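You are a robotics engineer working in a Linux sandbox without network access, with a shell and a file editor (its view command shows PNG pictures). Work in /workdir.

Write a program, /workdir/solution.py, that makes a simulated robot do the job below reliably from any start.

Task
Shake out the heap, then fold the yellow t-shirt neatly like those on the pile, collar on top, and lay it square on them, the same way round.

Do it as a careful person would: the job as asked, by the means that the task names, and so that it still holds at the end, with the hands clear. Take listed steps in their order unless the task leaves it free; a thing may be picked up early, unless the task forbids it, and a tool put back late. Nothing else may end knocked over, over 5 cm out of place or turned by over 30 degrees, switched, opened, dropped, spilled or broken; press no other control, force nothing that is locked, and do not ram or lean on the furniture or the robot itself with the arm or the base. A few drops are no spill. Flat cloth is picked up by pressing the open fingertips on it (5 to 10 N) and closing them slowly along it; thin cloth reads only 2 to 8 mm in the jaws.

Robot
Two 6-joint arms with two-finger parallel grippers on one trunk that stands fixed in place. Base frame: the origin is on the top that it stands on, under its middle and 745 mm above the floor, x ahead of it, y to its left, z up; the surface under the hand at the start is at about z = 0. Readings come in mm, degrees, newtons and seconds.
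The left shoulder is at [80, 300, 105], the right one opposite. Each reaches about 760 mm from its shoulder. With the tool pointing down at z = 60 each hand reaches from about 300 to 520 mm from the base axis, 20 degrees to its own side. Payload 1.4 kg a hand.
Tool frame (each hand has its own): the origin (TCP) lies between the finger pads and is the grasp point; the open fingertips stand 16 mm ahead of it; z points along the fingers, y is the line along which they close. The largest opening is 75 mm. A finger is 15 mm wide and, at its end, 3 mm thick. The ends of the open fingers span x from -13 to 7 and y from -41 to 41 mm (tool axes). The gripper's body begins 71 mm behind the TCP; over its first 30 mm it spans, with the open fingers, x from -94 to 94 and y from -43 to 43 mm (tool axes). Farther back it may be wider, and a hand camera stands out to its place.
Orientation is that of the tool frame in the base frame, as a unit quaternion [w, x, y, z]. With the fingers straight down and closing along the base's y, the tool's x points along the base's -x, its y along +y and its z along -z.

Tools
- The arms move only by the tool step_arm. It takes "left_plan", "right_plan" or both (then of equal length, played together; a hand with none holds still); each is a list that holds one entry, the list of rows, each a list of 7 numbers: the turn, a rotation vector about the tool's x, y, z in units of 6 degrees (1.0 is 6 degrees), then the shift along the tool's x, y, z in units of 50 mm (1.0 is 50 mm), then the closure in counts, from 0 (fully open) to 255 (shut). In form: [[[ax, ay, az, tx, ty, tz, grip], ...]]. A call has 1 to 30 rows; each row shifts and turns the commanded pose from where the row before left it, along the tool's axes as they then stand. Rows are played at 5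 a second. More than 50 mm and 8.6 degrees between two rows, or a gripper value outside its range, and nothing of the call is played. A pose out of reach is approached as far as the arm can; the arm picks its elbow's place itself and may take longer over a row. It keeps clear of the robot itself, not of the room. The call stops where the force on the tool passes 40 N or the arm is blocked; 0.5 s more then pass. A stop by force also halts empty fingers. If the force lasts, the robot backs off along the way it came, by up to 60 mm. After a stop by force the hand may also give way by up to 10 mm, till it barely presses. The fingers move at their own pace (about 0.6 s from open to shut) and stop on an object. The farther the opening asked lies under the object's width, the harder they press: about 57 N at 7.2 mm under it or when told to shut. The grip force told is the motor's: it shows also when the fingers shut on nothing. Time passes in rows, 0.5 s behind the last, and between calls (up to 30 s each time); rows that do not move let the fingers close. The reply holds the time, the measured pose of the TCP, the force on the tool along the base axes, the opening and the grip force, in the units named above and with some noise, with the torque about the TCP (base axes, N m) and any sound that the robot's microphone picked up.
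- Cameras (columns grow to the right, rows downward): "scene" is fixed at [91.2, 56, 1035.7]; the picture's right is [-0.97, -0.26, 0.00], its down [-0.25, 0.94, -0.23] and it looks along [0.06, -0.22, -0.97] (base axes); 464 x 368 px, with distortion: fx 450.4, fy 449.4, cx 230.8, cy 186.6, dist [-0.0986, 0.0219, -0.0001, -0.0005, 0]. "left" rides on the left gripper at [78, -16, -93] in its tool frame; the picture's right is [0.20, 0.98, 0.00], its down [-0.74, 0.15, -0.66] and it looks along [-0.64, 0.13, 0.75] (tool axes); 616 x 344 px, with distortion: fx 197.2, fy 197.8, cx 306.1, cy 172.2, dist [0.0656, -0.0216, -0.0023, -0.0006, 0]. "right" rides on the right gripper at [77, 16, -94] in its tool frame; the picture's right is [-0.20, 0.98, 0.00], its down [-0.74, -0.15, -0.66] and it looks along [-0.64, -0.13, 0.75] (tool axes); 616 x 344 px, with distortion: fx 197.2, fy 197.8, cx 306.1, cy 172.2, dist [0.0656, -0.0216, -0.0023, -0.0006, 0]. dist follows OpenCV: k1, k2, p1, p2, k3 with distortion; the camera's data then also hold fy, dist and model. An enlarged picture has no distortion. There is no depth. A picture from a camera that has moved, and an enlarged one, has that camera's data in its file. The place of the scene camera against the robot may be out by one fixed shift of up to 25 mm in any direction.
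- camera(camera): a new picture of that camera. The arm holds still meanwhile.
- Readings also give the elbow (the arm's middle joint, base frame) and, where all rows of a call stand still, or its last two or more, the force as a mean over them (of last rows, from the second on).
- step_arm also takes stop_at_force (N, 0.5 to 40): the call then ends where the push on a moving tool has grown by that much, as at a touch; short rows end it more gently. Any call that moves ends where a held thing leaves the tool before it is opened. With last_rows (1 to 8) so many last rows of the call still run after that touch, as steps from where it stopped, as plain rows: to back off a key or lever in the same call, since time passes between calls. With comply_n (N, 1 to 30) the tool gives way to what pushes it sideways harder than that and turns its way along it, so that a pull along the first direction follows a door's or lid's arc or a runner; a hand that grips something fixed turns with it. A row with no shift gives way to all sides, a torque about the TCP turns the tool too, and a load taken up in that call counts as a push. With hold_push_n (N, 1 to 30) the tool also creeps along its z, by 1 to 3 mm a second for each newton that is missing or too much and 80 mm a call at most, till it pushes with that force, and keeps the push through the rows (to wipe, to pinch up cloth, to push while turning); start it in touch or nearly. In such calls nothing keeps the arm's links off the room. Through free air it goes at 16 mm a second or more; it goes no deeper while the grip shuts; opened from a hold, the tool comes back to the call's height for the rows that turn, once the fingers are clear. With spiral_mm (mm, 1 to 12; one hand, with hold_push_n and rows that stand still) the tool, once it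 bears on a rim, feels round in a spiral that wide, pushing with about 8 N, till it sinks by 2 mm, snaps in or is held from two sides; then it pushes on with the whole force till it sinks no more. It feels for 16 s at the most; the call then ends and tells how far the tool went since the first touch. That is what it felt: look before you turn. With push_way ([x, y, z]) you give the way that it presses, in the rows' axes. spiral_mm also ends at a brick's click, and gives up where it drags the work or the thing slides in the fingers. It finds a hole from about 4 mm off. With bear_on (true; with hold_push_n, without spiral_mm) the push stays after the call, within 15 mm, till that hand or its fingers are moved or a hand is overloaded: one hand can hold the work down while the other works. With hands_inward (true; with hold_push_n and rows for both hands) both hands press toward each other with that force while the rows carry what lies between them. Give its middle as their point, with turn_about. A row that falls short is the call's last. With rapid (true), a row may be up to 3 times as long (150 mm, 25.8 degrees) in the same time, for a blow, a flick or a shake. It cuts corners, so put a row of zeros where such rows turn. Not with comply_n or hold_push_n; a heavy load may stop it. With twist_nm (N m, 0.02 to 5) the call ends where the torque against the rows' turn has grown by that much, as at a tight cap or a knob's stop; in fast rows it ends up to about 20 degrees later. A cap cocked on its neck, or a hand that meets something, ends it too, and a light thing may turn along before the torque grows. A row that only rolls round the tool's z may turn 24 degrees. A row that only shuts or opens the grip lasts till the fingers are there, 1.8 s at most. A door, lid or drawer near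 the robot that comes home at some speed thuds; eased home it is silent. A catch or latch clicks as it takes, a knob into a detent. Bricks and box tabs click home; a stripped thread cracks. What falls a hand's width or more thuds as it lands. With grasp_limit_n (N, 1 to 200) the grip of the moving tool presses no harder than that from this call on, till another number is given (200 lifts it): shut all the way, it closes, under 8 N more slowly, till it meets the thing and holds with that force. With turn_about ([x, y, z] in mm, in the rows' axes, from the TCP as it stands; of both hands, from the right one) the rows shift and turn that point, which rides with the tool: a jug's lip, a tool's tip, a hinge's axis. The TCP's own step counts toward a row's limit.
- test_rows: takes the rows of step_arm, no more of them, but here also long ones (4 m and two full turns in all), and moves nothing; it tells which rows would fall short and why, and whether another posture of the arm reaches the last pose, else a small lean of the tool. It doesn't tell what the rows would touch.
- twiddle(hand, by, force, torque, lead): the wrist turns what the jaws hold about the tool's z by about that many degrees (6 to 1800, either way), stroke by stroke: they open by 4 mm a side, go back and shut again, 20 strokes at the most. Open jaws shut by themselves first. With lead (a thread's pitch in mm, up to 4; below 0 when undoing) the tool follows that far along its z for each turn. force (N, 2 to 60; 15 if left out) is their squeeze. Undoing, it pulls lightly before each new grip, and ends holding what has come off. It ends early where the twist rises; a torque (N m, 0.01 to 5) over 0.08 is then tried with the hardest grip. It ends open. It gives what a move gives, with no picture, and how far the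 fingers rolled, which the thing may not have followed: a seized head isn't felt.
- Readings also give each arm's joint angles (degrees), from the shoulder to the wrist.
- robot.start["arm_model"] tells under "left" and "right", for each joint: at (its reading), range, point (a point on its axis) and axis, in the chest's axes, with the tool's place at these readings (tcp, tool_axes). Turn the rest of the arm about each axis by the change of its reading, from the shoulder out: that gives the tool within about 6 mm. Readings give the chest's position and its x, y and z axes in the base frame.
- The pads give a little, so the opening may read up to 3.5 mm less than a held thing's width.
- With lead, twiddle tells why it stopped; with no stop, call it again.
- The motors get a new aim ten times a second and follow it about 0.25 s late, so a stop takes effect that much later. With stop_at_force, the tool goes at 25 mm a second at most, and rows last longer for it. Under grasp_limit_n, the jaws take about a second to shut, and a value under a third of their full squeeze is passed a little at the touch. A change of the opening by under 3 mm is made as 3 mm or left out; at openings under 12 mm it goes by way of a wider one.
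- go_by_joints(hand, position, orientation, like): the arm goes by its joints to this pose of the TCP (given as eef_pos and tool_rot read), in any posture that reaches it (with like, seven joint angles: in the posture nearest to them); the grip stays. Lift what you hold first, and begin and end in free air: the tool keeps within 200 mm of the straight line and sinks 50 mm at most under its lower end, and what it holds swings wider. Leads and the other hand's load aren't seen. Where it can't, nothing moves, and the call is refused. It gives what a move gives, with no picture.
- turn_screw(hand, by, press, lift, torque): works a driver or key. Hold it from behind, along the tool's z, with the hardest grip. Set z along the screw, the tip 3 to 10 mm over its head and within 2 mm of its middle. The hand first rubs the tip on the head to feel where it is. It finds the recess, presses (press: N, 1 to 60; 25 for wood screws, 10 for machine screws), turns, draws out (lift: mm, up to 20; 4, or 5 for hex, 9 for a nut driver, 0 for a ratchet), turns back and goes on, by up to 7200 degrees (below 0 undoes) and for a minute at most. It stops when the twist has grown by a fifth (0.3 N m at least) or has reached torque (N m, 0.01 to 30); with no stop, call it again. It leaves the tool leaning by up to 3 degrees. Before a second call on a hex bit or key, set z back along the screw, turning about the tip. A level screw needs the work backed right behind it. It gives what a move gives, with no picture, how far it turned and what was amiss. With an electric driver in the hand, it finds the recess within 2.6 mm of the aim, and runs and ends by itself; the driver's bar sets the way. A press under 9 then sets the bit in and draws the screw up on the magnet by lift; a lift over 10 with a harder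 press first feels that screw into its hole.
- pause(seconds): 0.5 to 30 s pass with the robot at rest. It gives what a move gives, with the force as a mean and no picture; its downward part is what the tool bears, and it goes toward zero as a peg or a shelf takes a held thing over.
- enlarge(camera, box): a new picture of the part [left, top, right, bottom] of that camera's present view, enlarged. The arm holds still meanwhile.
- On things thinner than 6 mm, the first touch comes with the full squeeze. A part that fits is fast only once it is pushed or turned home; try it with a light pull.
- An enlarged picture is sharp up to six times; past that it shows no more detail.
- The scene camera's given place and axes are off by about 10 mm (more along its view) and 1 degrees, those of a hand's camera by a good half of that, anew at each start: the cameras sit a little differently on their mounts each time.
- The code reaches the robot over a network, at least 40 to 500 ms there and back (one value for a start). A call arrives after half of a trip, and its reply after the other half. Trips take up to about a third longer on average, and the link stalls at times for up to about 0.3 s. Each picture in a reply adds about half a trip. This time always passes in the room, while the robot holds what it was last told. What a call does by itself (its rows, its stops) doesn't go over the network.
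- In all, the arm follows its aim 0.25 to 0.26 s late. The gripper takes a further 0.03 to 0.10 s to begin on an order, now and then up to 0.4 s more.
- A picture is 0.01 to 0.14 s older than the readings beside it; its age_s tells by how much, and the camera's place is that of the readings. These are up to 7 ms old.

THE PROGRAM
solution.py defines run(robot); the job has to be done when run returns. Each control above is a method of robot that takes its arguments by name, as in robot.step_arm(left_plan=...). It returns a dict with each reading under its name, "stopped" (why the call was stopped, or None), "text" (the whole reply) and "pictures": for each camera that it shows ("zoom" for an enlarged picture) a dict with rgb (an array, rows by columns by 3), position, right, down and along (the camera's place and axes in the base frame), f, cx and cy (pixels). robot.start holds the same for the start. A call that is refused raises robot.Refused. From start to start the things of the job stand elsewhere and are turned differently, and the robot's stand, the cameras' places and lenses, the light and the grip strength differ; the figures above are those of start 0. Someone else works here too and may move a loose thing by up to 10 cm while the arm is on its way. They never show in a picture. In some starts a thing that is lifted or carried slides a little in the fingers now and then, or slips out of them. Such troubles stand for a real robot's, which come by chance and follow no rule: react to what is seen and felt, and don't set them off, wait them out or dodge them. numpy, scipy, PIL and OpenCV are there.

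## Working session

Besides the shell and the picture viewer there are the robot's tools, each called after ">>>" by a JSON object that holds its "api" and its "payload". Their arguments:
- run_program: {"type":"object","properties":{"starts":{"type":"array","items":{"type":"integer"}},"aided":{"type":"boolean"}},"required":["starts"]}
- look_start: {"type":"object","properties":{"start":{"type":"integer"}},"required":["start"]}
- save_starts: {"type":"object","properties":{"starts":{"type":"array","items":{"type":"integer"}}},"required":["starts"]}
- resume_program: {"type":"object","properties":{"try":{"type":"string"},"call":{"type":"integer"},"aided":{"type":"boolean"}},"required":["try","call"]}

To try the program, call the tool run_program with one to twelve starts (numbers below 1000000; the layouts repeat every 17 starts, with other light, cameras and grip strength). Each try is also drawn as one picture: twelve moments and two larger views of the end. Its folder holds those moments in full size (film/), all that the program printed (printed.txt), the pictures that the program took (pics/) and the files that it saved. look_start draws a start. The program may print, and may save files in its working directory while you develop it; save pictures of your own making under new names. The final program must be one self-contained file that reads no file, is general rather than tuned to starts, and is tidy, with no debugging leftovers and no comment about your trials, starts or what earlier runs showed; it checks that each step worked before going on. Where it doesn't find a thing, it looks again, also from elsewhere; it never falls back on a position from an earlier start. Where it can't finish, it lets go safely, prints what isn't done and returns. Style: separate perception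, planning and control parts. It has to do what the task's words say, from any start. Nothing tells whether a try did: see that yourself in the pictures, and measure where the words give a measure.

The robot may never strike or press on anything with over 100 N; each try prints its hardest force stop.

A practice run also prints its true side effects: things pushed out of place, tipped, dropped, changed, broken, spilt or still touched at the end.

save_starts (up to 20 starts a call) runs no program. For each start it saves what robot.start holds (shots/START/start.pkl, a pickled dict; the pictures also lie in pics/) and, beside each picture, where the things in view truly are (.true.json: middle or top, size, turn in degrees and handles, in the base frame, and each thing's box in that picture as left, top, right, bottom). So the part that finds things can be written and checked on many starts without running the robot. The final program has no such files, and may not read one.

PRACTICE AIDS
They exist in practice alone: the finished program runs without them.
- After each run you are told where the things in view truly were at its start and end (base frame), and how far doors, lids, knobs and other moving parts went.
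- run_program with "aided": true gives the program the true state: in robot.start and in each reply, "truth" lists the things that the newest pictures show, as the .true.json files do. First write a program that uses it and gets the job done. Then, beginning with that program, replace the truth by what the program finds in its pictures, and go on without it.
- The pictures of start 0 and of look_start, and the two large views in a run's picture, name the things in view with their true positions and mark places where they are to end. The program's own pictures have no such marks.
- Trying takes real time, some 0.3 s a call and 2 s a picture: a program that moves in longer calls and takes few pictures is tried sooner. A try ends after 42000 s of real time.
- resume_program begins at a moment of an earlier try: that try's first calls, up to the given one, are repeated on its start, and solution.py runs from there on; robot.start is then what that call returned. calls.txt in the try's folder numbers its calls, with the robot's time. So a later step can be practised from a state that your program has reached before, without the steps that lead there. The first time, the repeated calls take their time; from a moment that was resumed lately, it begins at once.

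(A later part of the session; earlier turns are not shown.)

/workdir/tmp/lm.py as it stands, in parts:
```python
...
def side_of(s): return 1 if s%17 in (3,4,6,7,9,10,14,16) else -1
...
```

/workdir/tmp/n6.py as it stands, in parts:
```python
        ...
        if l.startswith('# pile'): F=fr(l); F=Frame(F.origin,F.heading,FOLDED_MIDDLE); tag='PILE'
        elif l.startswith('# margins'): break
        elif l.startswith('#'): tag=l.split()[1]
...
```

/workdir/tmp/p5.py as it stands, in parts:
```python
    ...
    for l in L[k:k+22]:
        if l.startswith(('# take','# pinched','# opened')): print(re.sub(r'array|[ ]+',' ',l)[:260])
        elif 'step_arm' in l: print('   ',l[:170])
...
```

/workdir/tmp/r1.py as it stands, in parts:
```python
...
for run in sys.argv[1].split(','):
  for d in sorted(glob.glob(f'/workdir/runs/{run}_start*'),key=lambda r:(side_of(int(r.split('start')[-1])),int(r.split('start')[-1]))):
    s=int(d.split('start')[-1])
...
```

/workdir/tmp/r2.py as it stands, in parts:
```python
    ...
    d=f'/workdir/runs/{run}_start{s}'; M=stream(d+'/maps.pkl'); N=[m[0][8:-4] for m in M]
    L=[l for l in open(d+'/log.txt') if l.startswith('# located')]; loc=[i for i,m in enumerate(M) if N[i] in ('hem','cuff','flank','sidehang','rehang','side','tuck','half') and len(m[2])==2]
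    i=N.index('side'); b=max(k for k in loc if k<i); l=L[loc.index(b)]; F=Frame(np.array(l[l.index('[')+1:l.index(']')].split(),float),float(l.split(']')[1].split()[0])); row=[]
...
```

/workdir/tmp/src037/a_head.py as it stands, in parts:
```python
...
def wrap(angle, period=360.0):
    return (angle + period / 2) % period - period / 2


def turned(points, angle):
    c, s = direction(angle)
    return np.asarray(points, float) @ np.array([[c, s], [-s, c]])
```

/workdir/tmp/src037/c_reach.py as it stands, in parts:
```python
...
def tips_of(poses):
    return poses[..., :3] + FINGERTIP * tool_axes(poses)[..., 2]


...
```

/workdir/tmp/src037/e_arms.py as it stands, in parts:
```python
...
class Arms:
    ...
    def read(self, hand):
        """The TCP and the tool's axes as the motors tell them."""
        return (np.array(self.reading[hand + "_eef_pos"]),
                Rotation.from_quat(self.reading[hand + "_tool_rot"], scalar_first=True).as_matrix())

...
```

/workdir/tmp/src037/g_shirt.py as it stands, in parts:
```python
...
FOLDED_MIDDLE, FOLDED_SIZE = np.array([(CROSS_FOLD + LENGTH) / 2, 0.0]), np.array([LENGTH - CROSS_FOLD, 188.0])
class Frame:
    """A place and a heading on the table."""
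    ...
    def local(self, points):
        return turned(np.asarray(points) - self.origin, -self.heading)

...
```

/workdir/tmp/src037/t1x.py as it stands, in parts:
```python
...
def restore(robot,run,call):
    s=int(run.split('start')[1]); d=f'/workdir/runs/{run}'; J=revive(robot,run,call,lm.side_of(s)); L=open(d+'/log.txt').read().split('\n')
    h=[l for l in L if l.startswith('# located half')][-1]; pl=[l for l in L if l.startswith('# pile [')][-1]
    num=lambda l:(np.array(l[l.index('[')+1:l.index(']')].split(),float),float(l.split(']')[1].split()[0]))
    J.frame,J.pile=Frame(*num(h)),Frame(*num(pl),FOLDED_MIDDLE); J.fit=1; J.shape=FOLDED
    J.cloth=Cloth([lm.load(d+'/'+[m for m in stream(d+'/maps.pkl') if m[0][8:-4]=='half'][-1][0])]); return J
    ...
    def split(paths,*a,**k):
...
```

View /workdir/tmp/a.png

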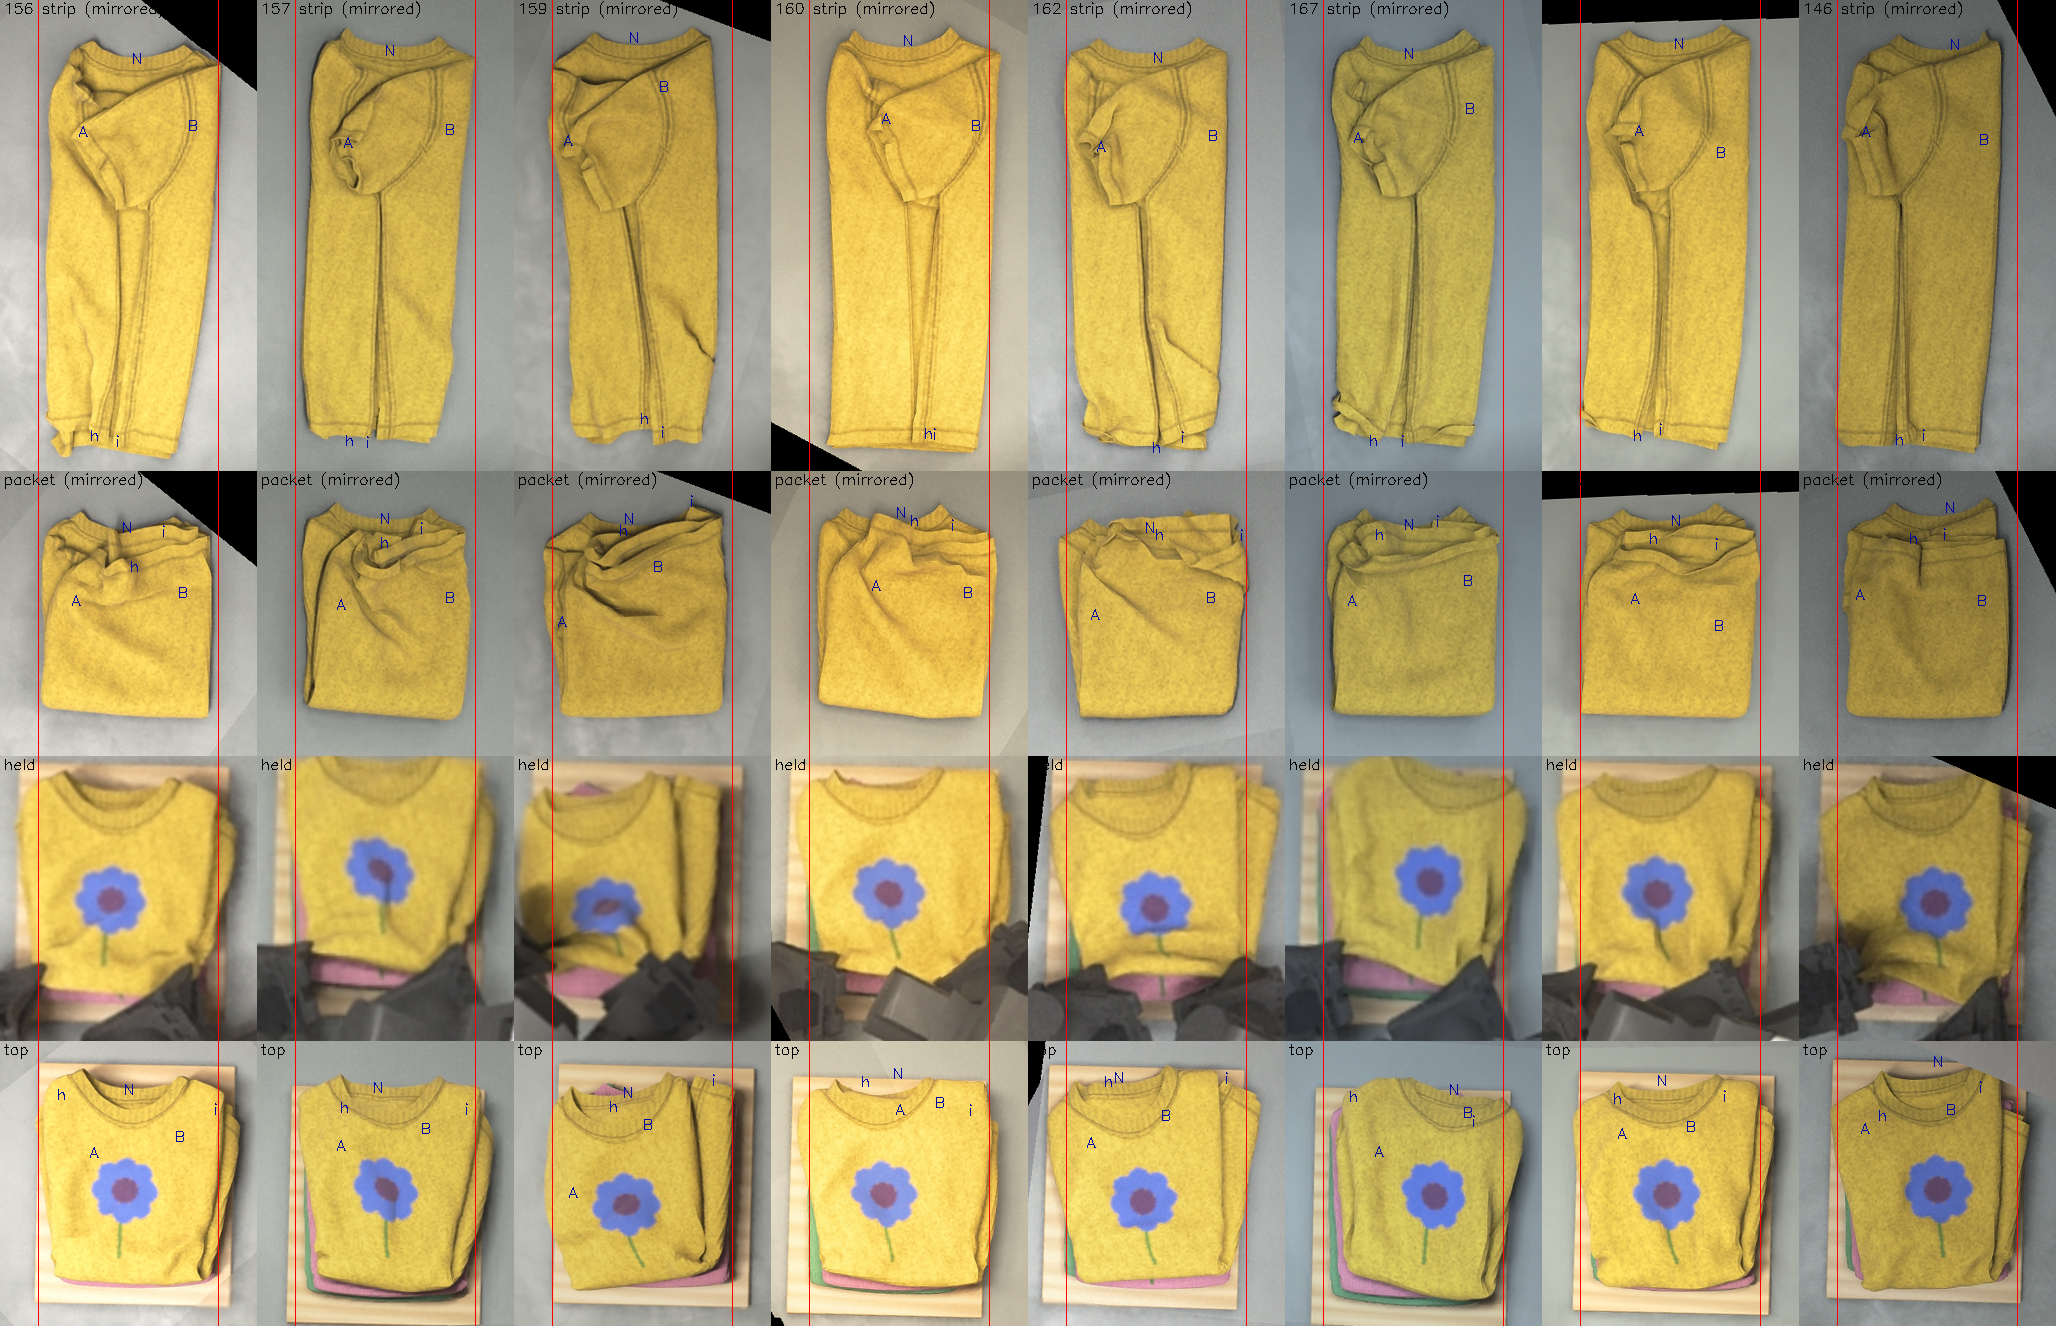

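```bash
cd /workdir/tmp; cat > r9.py <<'E'
from lm import *
from i_plans import *
import re
for run in sys.argv[1].split(','):
  for d in sorted(glob.glob(f'/workdir/runs/{run}_start*'),key=lambda r:(side_of(int(r.split('start')[-1])),int(r.split('start')[-1]))):
    s=int(d.split('start')[-1]); L=open(d+'/log.txt').read().split('\n'); F=P=None; last=None
    for l in L:
        num=lambda l:(np.array(l[l.index('[')+1:l.index(']')].split(),float),float(l.split(']')[1].split()[0]))
        if l.startswith('# located half'): F=Frame(*num(l))
        if l.startswith('# pile ['): P=Frame(*num(l),FOLDED_MIDDLE)
        if l.startswith('# take'): last=l; pin=[]
        if l.startswith('# pinched'): pin.append(l.split()[2][0]+' lag '+l.split()[6]+' gap '+l.split()[8])
        if l.startswith('# margins'):
            A=[(h,np.array(a.split(','),float)) for h,a in re.findall(r"'(left|right)': array\(\[([^]]*)\]",last)]; c=dict(A[:2]); e=dict(A[2:]); o=''
            for h in sorted(c,key=lambda h:-F.local(c[h][:2])[1]):
                o+=' | %s v%4.0f skew %4.0f lean %s -> v%4.0f skew %4.0f lean %s'%(h[0],F.local(tips_of(c[h])[:2])[1],wrap(c[h][3]+90-F.heading,180),turned(c[h][4:],-F.heading).round(),-P.local(tips_of(e[h])[:2])[1],wrap(e[h][3]+90-P.heading,180),turned(e[h][4:],-P.heading-180).round())
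            print(run,s,'LR'[side_of(s)<0],o,pin)
E
python r9.py 029,037
```

```text
029 136 R  | l v  68 skew   -9 lean [  9. -38.] -> v  68 skew  -18 lean [ 21. -53.] | r v -67 skew    9 lean [12. 14.] -> v -67 skew   -9 lean [20.  9.] ['l lag -5.7 gap 6.8', 'r lag -2.7 gap 8.4']
029 137 R  | l v  68 skew   -9 lean [  9. -38.] -> v  67 skew  -18 lean [ 21. -53.] | r v -67 skew    0 lean [15. 12.] -> v -68 skew    0 lean [18. 12.] ['l lag -4.4 gap 4.9', 'r lag -4.1 gap 8.6']
029 138 R  | l v  62 skew   -9 lean [  9. -38.] -> v  67 skew   -9 lean [ 29. -49.] | r v -73 skew    9 lean [12. 14.] -> v -68 skew  -18 lean [ 9. 27.] ['l lag -2.7 gap 6.2', 'r lag -8.1 gap 6.9']
029 141 R  | l v  63 skew   -9 lean [  9. -38.] -> v  67 skew    9 lean [ 25. -41.] | r v -72 skew    9 lean [12. 14.] -> v -68 skew  -18 lean [ 9. 27.] ['l lag -3.0 gap 8.6', 'r lag -7.0 gap 7.8']
029 149 R  | l v  67 skew   -9 lean [  9. -38.] -> v  68 skew   -9 lean [ 29. -49.] | r v -68 skew    9 lean [12. 14.] -> v -67 skew  -18 lean [ 9. 27.] ['l lag -6.6 gap 6.5', 'r lag -7.4 gap 7.7']
029 139 L  | r v  61 skew  -18 lean [20. 15.] -> v  68 skew   45 lean [-55.   7.] | l v -74 skew   27 lean [-3. 39.] -> v -67 skew   -9 lean [-27.  49.] ['r lag 6.4 gap 7.0', 'l lag -1.7 gap 6.8']
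029 140 L  | r v  75 skew  -27 lean [15. -3.] -> v  67 skew   27 lean [-32. -12.] | l v -60 skew   18 lean [ 3. 39.] -> v -68 skew  -18 lean [-34.  49.] ['r lag -12.6 gap 8.6', 'l lag -3.7 gap 6.3']
029 143 L  | r v  71 skew  -18 lean [18.  7.] -> v  68 skew   45 lean [-38.  13.] | l v -64 skew    0 lean [15. 44.] -> v -67 skew   -9 lean [-27.  49.] ['r lag -2.8 gap 6.8', 'l lag -5.5 gap 6.5']
029 145 L  | r v  66 skew  -27 lean [15. -3.] -> v  68 skew   27 lean [-32. -12.] | l v -69 skew   18 lean [ 3. 39.] -> v -67 skew   -9 lean [-40.  51.] ['r lag -3.3 gap 7.6', 'l lag -2.1 gap 6.7']
029 146 L  | r v  68 skew  -27 lean [ 11. -10.] -> v  67 skew   27 lean [-52.  -4.] | l v -67 skew   -9 lean [20. 33.] -> v -68 skew   18 lean [-14.  42.] ['r lag -2.4 gap 6.5', 'l lag -2.9 gap 5.0']
029 150 L  | r v  72 skew  -18 lean [15. -1.] -> v  68 skew   18 lean [-44. -19.] | l v -63 skew   36 lean [-9. 38.] -> v -67 skew  -18 lean [-37.  41.] ['r lag 5.8 gap 6.8', 'l lag -2.0 gap 4.8']
037 153 R  | l v  67 skew   -9 lean [  9. -38.] -> v  74 skew    0 lean [ 18. -44.] | r v -68 skew    9 lean [12. 14.] -> v -74 skew  -27 lean [13. 25.] ['l lag -1.5 gap 3.8', 'r lag -3.7 gap 7.7', 'l lag -1.2 gap 5.8']
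037 154 R  | l v  68 skew   -9 lean [  9. -38.] -> v  74 skew   36 lean [-13. -64.] | r v -67 skew    9 lean [12. 14.] -> v -74 skew   -9 lean [18.  1.] ['l lag -8.4 gap 5.3', 'r lag -5.9 gap 7.1']
037 158 R  | l v  65 skew   -9 lean [  9. -38.] -> v  74 skew    9 lean [ 25. -41.] | r v -70 skew    9 lean [12. 14.] -> v -74 skew  -27 lean [ 9. 18.] ['l lag -9.4 gap 5.9', 'r lag -5.2 gap 6.3']
037 158 R  | l v  66 skew   -9 lean [  9. -38.] -> v  74 skew   -9 lean [ 29. -49.] | r v -69 skew    9 lean [12. 14.] -> v -74 skew  -27 lean [ 9. 18.] ['l lag -5.7 gap 5.2', 'r lag -8.1 gap 7.3']
037 165 R  | l v  69 skew    0 lean [ 14. -36.] -> v  74 skew  -18 lean [ 21. -53.] | r v -66 skew   18 lean [13.  8.] -> v -74 skew  -27 lean [ 9. 18.] ['l lag 8.5 gap 3.6', 'r lag -5.4 gap 7.6', 'l lag 6.5 gap 4.0']
037 156 L  | r v  63 skew  -27 lean [ 11. -10.] -> v  74 skew   27 lean [-36.  -5.] | l v -72 skew   18 lean [ 5. 31.] -> v -74 skew  -18 lean [-32.  57.] ['r lag -5.3 gap 6.2', 'l lag -6.7 gap 6.1']
037 156 L  | r v  69 skew  -27 lean [26. 18.] -> v  74 skew   54 lean [-40.   7.] | l v -66 skew   18 lean [ 5. 31.] -> v -74 skew   -9 lean [-28.  41.] ['r lag -1.3 gap 3.5', 'l lag -35.8 gap 3.8', 'r lag -6.2 gap 5.6', 'l lag -35.9 gap 5.1']
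037 157 L  | r v  67 skew  -27 lean [15. -3.] -> v  74 skew   27 lean [-48. -11.] | l v -68 skew   18 lean [ 3. 39.] -> v -74 skew   -9 lean [-40.  51.] ['r lag -0.0 gap 7.2', 'l lag -3.2 gap 6.0']
037 159 L  | r v  65 skew  -27 lean [22. 11.] -> v  74 skew   36 lean [-40.  25.] | l v -70 skew   -9 lean [21. 41.] -> v -74 skew   27 lean [-4. 47.] ['r lag 10.2 gap 3.8', 'l lag -6.4 gap 6.4', 'r lag 6.6 gap 4.3']
037 160 L  | r v  71 skew  -18 lean [17.  7.] -> v  74 skew   45 lean [-44.  18.] | l v -64 skew   27 lean [-3. 39.] -> v -74 skew  -18 lean [-19.  52.] ['r lag 0.5 gap 7.4', 'l lag -4.5 gap 7.6']
037 162 L  | r v  67 skew  -27 lean [15. -3.] -> v  74 skew   18 lean [-31. -14.] | l v -68 skew   -9 lean [21. 41.] -> v -74 skew    9 lean [-40.  38.] ['r lag -5.9 gap 7.8', 'l lag -2.4 gap 8.4']
037 167 L  | r v  68 skew  -27 lean [15. -3.] -> v  74 skew   27 lean [-48. -11.] | l v -67 skew   18 lean [ 0. 46.] -> v -74 skew   -9 lean [-41.  51.] ['r lag 2.7 gap 7.0', 'l lag -1.6 gap 4.3', 'l lag -6.9 gap 4.7']
037 169 L  | r v  69 skew  -18 lean [15. -1.] -> v  74 skew   18 lean [-44. -19.] | l v -66 skew   18 lean [ 0. 46.] -> v -74 skew   -9 lean [-42.  43.] ['r lag 0.9 gap 6.2', 'l lag -3.4 gap 3.1', 'l lag -8.2 gap 3.4']
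```

```bash
cd /workdir; ls; wc -l src/*.py; cat solution.py; cat tmp/ed.py; cat tmp/build.py
```

```text
pics
runs
shots
solution.py
src
start0
tmp
    65 src/a_head.py
   177 src/b_sight.py
   340 src/c_reach.py
    41 src/ctl0.py
   157 src/d_calib.py
    89 src/dev.py
   121 src/e_arms.py
   191 src/f_station.py
   133 src/g_shirt.py
   224 src/h_moves.py
   570 src/i_plans.py
   313 src/j_job.py
    30 src/kin.py
    15 src/resume.py
    28 src/t1x.py
    38 src/x_ops.py
  2532 total
import sys; sys.path.insert(0,'/workdir/src')
import j_job
from dev import *
def run(robot):
    j_job.V.clear(); j_job.V.update(hangs=8)
    if start_no() in (0,3,7,11,153,160): j_job.V.update(redo=1)
    guarded(j_job.run)(robot)
def sub(f,a,b):
    f='/workdir/src/'+f+'.py'; s=open(f).read(); assert s.count(a)==1,(f,a,s.count(a)); open(f,'w').write(s.replace(a,b))
def part(f,a,b,new):
    f='/workdir/src/'+f+'.py'; s=open(f).read(); i=s.index(a); j=s.index(b,i) if b else len(s); open(f,'w').write(s[:i]+new+s[j:])
# build.py [out] -> one tidy file
import re,sys
order='a_head b_sight g_shirt c_reach d_calib i_plans e_arms f_station h_moves j_job'.split()
parts=[]
for m in order:
    L=[l for l in open(f'/workdir/src/{m}.py').read().split('\n') if not l.endswith('# DEV') and not re.match(r'from [a-z]_\w+ import \*',l)]
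    parts.append('\n'.join(L).strip('\n'))
s='\n\n\n'.join(parts)+'\n'
assert 'V[' not in s and 'DEV' not in s and '.note(' not in s
compile(s,'solution','exec'); open(sys.argv[1] if len(sys.argv)>1 else '/workdir/tmp/built.py','w').write(s); print(s.count('\n'),'lines; longest',max(map(len,s.split('\n'))))
```

```bash
cd /workdir; cat src/j_job.py
```

```text
from h_moves import *
# =============================================================================
# The job
# =============================================================================

PACKET_TOP = PILE_TOP + 28.0
FLAT_FIT, FOLDED_FIT, EDGE_TOLERANCE, SIZE_TOLERANCE, WIDEST_PACKET = 0.62, 0.45, 25.0, 30.0, 206.0
ATTEMPTS = 3


class Job:
    def __init__(self, robot):
        self.station = Station(robot)
        self.handler = Handler(self.station)
        self.arms, self.cell = self.station.arms, self.station.cell
        self.cloth = self.shape = self.frame = self.fit = None
        self.pile_hand = self.home = self.pile = None
        self.top, self.surveys, self.attempts_left = (pink, PILE_TOP), [9, 7], ATTEMPTS

    def prepare(self):
        self.pile_hand, glimpsed = self.station.spot_pile()
        self.cell.open_side = SIDE[self.pile_hand]
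        area, centre = patch_in(self.station.view_from_above(self.pile_hand, glimpsed), *self.top)
        place = centre if area else glimpsed
        self.station.robot.note('pile at', glimpsed, area, centre)  # DEV
        self.station.calibrate(place)
        self.pile = self.find_pile(place)

    def locate(self, shape, guess, shift=80, turn=25):
        """Looks at the shirt, which should have this shape, and tells how well it has."""
        self.cloth, self.shape = self.station.look(15.0 if shape is FOLDED else 4.0), shape
        self.frame, self.fit = match(self.cloth, shape, guess, shift, turn)
        self.station.robot.show(None, self.cloth.rgb, [], [self.cloth.outline, self.frame.place(shape)])  # DEV
        self.station.robot.note('located', self.station.robot.name, self.frame.origin, round(self.frame.heading, 1), round(self.fit, 2), self.cloth.area)  # DEV
        return self.fit

    def stage(self, number, name):  # DEV
        self.station.robot.stage, self.station.robot.name, self.station.robot.probing = number, name, bool(number)  # DEV
# DEV
    @staticmethod
    def check(fine, trouble):
        if not fine:
            raise Untidy(trouble)

    def wish(self, fine, trouble):
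        """A check that is waived in the last attempt."""
        self.check(fine or not self.attempts_left, trouble)

    def insist(self, step, *arguments):
        """Takes a step; where the fingers miss the cloth, looks again and repeats it."""
        for _ in range(3):
            try:
                return step(*arguments)
            except Missed as trouble:
                self.station.robot.note('Missed', trouble)  # DEV
                if self.frame:
                    self.locate(self.shape, self.frame, 110, 15)
        return step(*arguments)

    def hang_by_tips(self, skirt, askew):
        self.cloth, self.frame = self.station.look(), None
        self.station.robot.show('heap', self.cloth.rgb, [grip.point for grip in tip_grips(self.cloth, skirt, askew)[0].values()])  # DEV
        self.handler.shake_out(tip_grips(self.cloth, skirt, askew), self.cloth, BY_CUFFS)
        return self.locate(pattern(end=295), Frame([480, 45 * self.cell.open_side], 180))

    def hang_by_hem(self):
        self.handler.shake_out([hem_grips(self.cloth, self.frame, slack) for slack in ((9, -27), (54, -63))], self.cloth, BY_HEM)
        return self.locate(pattern(), Frame([155, 0], BY_HEM.slant * self.cell.open_side))

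    def hang_by_flank(self):
        side, hands = self.cell.open_side, (self.pile_hand, OTHER[self.pile_hand])
        self.handler.shake_out([dict(zip(hands, flank_grips(self.cloth, self.frame, side)))], self.cloth, BY_FLANK)
        self.locate(SKIRT, Frame([340, 120 * side], -90 * side))

    def survey(self):
        if self.surveys:
            self.station.survey(self.cloth, self.frame, self.surveys.pop(0))
            self.locate(self.shape, self.frame, 30, 5)

    def spread_out(self):
        """Shakes the shirt out by its tips until its hem shows, and then by the hem until all of it lies flat.

        The hands cannot turn the folded shirt right round, so the way that the pile faces decides which face has to be up now.
        """
        askew, face_up = False, abs(self.pile.heading) < 90
        flips = V.get('flips', 0)  # DEV
        for _ in range(10):
            if _ >= V.get('hangs', 10): break  # DEV
            skirt = self.frame and find_skirt(self.cloth, self.frame)
            try:
                if skirt:
                    self.shape, self.frame = SKIRT, skirt
                    self.survey()
                    self.stage('1', 'hem')  # DEV
                    with contextlib.suppress(NoWay, Missed):
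                        if self.insist(self.hang_by_hem) > FLAT_FIT and abs(self.frame.heading) < 12:
                            if flips: flips -= 1; self.stage('', 'flank'); self.insist(self.hang_by_flank); continue  # DEV
                            if (self.cloth.flower is not None) == face_up:
                                return self.survey()
                            self.stage('', 'flank')  # DEV
                            self.insist(self.hang_by_flank)
                        continue
                self.stage('', 'cuff')  # DEV
                self.insist(self.hang_by_tips, skirt, askew)
                askew = True
            except Slipped:
                self.station.robot.note('Slipped')  # DEV
                self.frame, askew = None, False
        raise Setback("the shirt does not come to lie flat")

    def hang_by_side(self, folded):
        """Lays the shirt out face down, hanging from the line of its first fold, or from that fold if it is there."""
        side, hands = self.cell.open_side, (self.pile_hand, OTHER[self.pile_hand])
        if folded:
            self.handler.shake_out([fold_edge_grips(self.cloth, self.frame, -side, slack) for slack in (18, 36)], self.cloth, BY_FOLD)
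        else:
            self.handler.shake_out([dict(zip(hands, fold_line_grips(self.cloth, self.frame, side, inset)))
                                    for inset in (15, 24, 35, 50)], self.cloth, BY_FOLD_LINE)
        return self.locate(without_corner(pattern([-side]), side), Frame([312, 212 * side], -90 * side))

    def turn_over(self):
        self.stage('2', 'sidehang')  # DEV
        for number in range(4):
            self.check(self.insist(self.hang_by_side, number > 0) > FOLDED_FIT, "the shirt did not land flat when it was turned over")
            self.stage(f'2{"abcd"[number]}', 'rehang')  # DEV
            if number < V.get('rehang', 0): continue  # DEV
            spread = lies_spread(self.cloth, self.frame, self.cell.open_side)
            if spread and 288 < self.frame.origin[0] < 332:
                return
        self.wish(spread, "one side of the shirt stays folded under")

    def fold_side(self, side, folded):
        """Folds in what sticks out on one side, with both hands at once if they can."""
        moves = side_fold(self.cloth, self.frame, side)
        if not moves:
            return
        try:
            self.handler.carry([moves], self.cloth, 40.0, 10.0)
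        except NoWay:
            self.station.robot.note('one by one')  # DEV
            for move in moves:
                self.handler.carry([[move]], self.cloth, 40.0, 10.0)
        self.locate(pattern(folded), self.frame, 20, 5)

    def fold_sides(self):
        """Folds both sides over the back; a shirt that lies face up is turned over with the first of them."""
        side = self.cell.open_side
        if self.cloth.flower is None:
            self.stage('2', 'side')  # DEV
            self.insist(self.fold_side, side, [side])
            side = -side
        else:
            self.turn_over()
        self.stage('3', 'side')  # DEV
        self.insist(self.fold_side, side, (1, -1))
        self.stage('', 'tuck')  # DEV
        for side in (-side, side):
            with contextlib.suppress(NoWay, Missed):
                self.insist(self.fold_side, side, (1, -1))
        self.check(self.fit > FOLDED_FIT, "the sides are not folded in straight")

    def fold_across(self):
        self.handler.carry(cross_folds(self.cloth, self.frame), self.cloth)
        self.check(self.locate(FOLDED, self.frame, 40, 10) > FOLDED_FIT, "the hem did not come to lie on the shoulders")
        self.station.robot.note('packet', np.ptp(self.frame.local(self.cloth.outline), axis=0))  # DEV
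        self.wish(np.ptp(self.frame.local(self.cloth.outline)[:, 1]) < WIDEST_PACKET, "the folded shirt is too wide")

    def see_top(self, place):
        colour, z = self.top
        return self.station.look_at_pile(self.pile_hand, place, colour, z - 6)

    def find_pile(self, place):
        """The frame of the pile that stands near a place."""
        for _ in range(3):
            top = self.see_top(place)
            if np.linalg.norm(top.centre - place) < 30:
                break
            place = top.centre
        pile, fit = folded_frame(top, self.pile)
        self.station.robot.show('pile', top.rgb, [top.flower], [top.outline, pile.place(PILED)])  # DEV
        self.station.robot.note('pile', pile.place(FOLDED_MIDDLE), round(pile.heading, 1), round(fit, 2), top.area, pile.local(top.flower), self.station.robot.things())  # DEV
        return pile

    def way_onto(self, pile):
        """Moves by which the hands can lay the shirt on a pile that stands there, or None."""
        self.cell.pile = pile
        options = (stacking(self.cloth, self.frame, pile, span) for span in FOLD_SPANS)
        return next((moves for moves in options if any(carries(self.cell, self.arms.now, moves, 45.0))), None)

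    def off_home(self):
        """How far the pile stands from where it belongs."""
        return np.linalg.norm(self.pile.place(FOLDED_MIDDLE) - self.home.place(FOLDED_MIDDLE)) if self.home else 0.0

    def slide_pile(self, goal):
        self.cell.pile = None
        path, self.pile = dragging(self.cell, self.pile_hand, self.pile, goal), goal
        self.pile = self.find_pile(self.handler.drag(self.pile_hand, path))

    def fetch_pile(self):
        """Slides the pile to where both hands reach it."""
        self.pile = self.find_pile(self.pile.place(FOLDED_MIDDLE))
        self.home = self.home or self.pile
        for goal in itertools.islice(filter(self.way_onto, pile_places(self.cloth, self.pile)), 3):
            self.station.robot.note('goal', goal.place(FOLDED_MIDDLE), goal.heading)  # DEV
            self.slide_pile(goal)
            if self.way_onto(self.pile):
                return
        raise NoWay("there is no place where both hands reach the pile")

    def lay_on(self):
        self.check(self.fit > FOLDED_FIT, "the folded shirt has come apart")
        moves = self.way_onto(self.pile)
        if not moves:
            raise NoWay("the hands cannot take the shirt to the pile")
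        self.handler.carry([moves], self.cloth)
        self.top = (yellow, PACKET_TOP)

    def inspect(self):
        """Whether the shirt lies face up and square on the pile."""
        top = self.see_top(self.pile.place(FOLDED_MIDDLE))
        self.station.robot.show('top', top.rgb, [], [top.outline, self.pile.place(PILED)])  # DEV
        self.station.robot.note('margins', margins(top, self.pile), top.flower is not None and self.pile.local(top.flower), self.station.robot.things())  # DEV
        self.station.robot.close_ups(self)  # DEV
        beyond = margins(top, self.pile)
        if V.get('redo', 0) > ATTEMPTS - 1 - self.attempts_left: return False  # DEV
        return top.flower is not None and abs(beyond).max() < EDGE_TOLERANCE and abs(beyond[:2] + beyond[2:]).max() < SIZE_TOLERANCE

    def return_pile(self):
        """Pushes the board back to its place stroke by stroke, and looks after each where the top shirt has got to."""
        self.cell.pile = None
        outline = self.pile.local(self.see_top(self.pile.place(FOLDED_MIDDLE)).outline[::8])
        for _ in range(9):
            if self.off_home() < 22:
                break
            points, headings, guess = push_stroke(self.pile, waypoint(self.pile, self.home))
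            self.handler.push(*pushing(self.cell, (self.pile_hand, OTHER[self.pile_hand]), points, headings), direction(headings[-1]))
            self.pile = guess
            top = self.see_top(guess.place(FOLDED_MIDDLE))
            seen, fit = match(top, outline, Frame(top.centre, guess.heading, outline.mean(0)), 20, 30)
            if fit > FLAT_FIT or np.linalg.norm(top.centre - guess.place(outline.mean(0))) > 90:
                self.pile = seen
            self.station.robot.show('back', top.rgb, [], [top.outline, self.pile.place(outline)])  # DEV
            self.station.robot.note('back', guess.place(FOLDED_MIDDLE), round(guess.heading), '->', self.pile.place(FOLDED_MIDDLE), round(self.pile.heading), round(fit, 2), self.station.robot.things())  # DEV
        self.station.robot.close_ups(self, 'home')  # DEV
        if self.off_home() > 40 or abs(wrap(self.pile.heading - self.home.heading)) > 25:
            raise Setback("the pile is not quite back in its place")

    def attempt(self):
        self.attempts_left -= 1
        self.spread_out()
        self.fold_sides()
        self.stage('4', 'half')  # DEV
        self.insist(self.fold_across)
        self.fetch_pile()
        self.stage('5', 'half')  # DEV
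        self.insist(self.lay_on)
        self.check(self.inspect(), "the shirt does not lie square on the pile")

    def clear_pile(self):
        """Draws the yellow shirt off the pile."""
        self.cell.pile, self.top, place = self.pile, (yellow, PILE_TOP), self.pile.place(FOLDED_MIDDLE)
        for _ in range(6):
            cloth = self.see_top(place)
            self.station.robot.show('clear', cloth.rgb, [], [cloth.outline, self.pile.place(PILED)])  # DEV
            options = clearing(cloth, self.pile, self.cell.open_side)
            if not options:
                break
            with contextlib.suppress(Missed):
                self.handler.carry(options, cloth)
        self.top = (pink, PILE_TOP)
        self.pile = self.find_pile(place)

    def start_over(self):
        """Leaves the shirt on the table, and the pile out of the way."""
        self.handler.put_down()
        self.frame = None
        self.stage('', 'over')  # DEV
        if self.off_home() > 40:
            self.clear_pile()
            self.slide_pile(self.home)
        self.cell.pile = None

    def do(self):
        self.prepare()
        while True:
            try:
                return self.attempt()
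            except Setback as trouble:
                self.station.robot.note('Setback', trouble)  # DEV
                self.station.robot.trace()  # DEV
                if V.get('once'): raise  # DEV
                if not self.attempts_left:
                    raise
                print(f"Starting over: {trouble}.")
            self.start_over()

    def tidy_up(self):
        self.handler.put_down()
        if V.get('stay'): return  # DEV
        if self.off_home() > 22:
            self.return_pile()


def run(robot):
    job, troubles = Job(robot), []
    robot.job(job)  # DEV
    for part in (job.do, job.tidy_up, job.station.withdraw):
        try:
            part()
        except (Setback, robot.Refused) as trouble:
            robot.trace()  # DEV
            troubles.append(str(trouble))
    print(f"Not done: {'; '.join(troubles)}." if troubles else "The shirt lies folded on the pile.")
```

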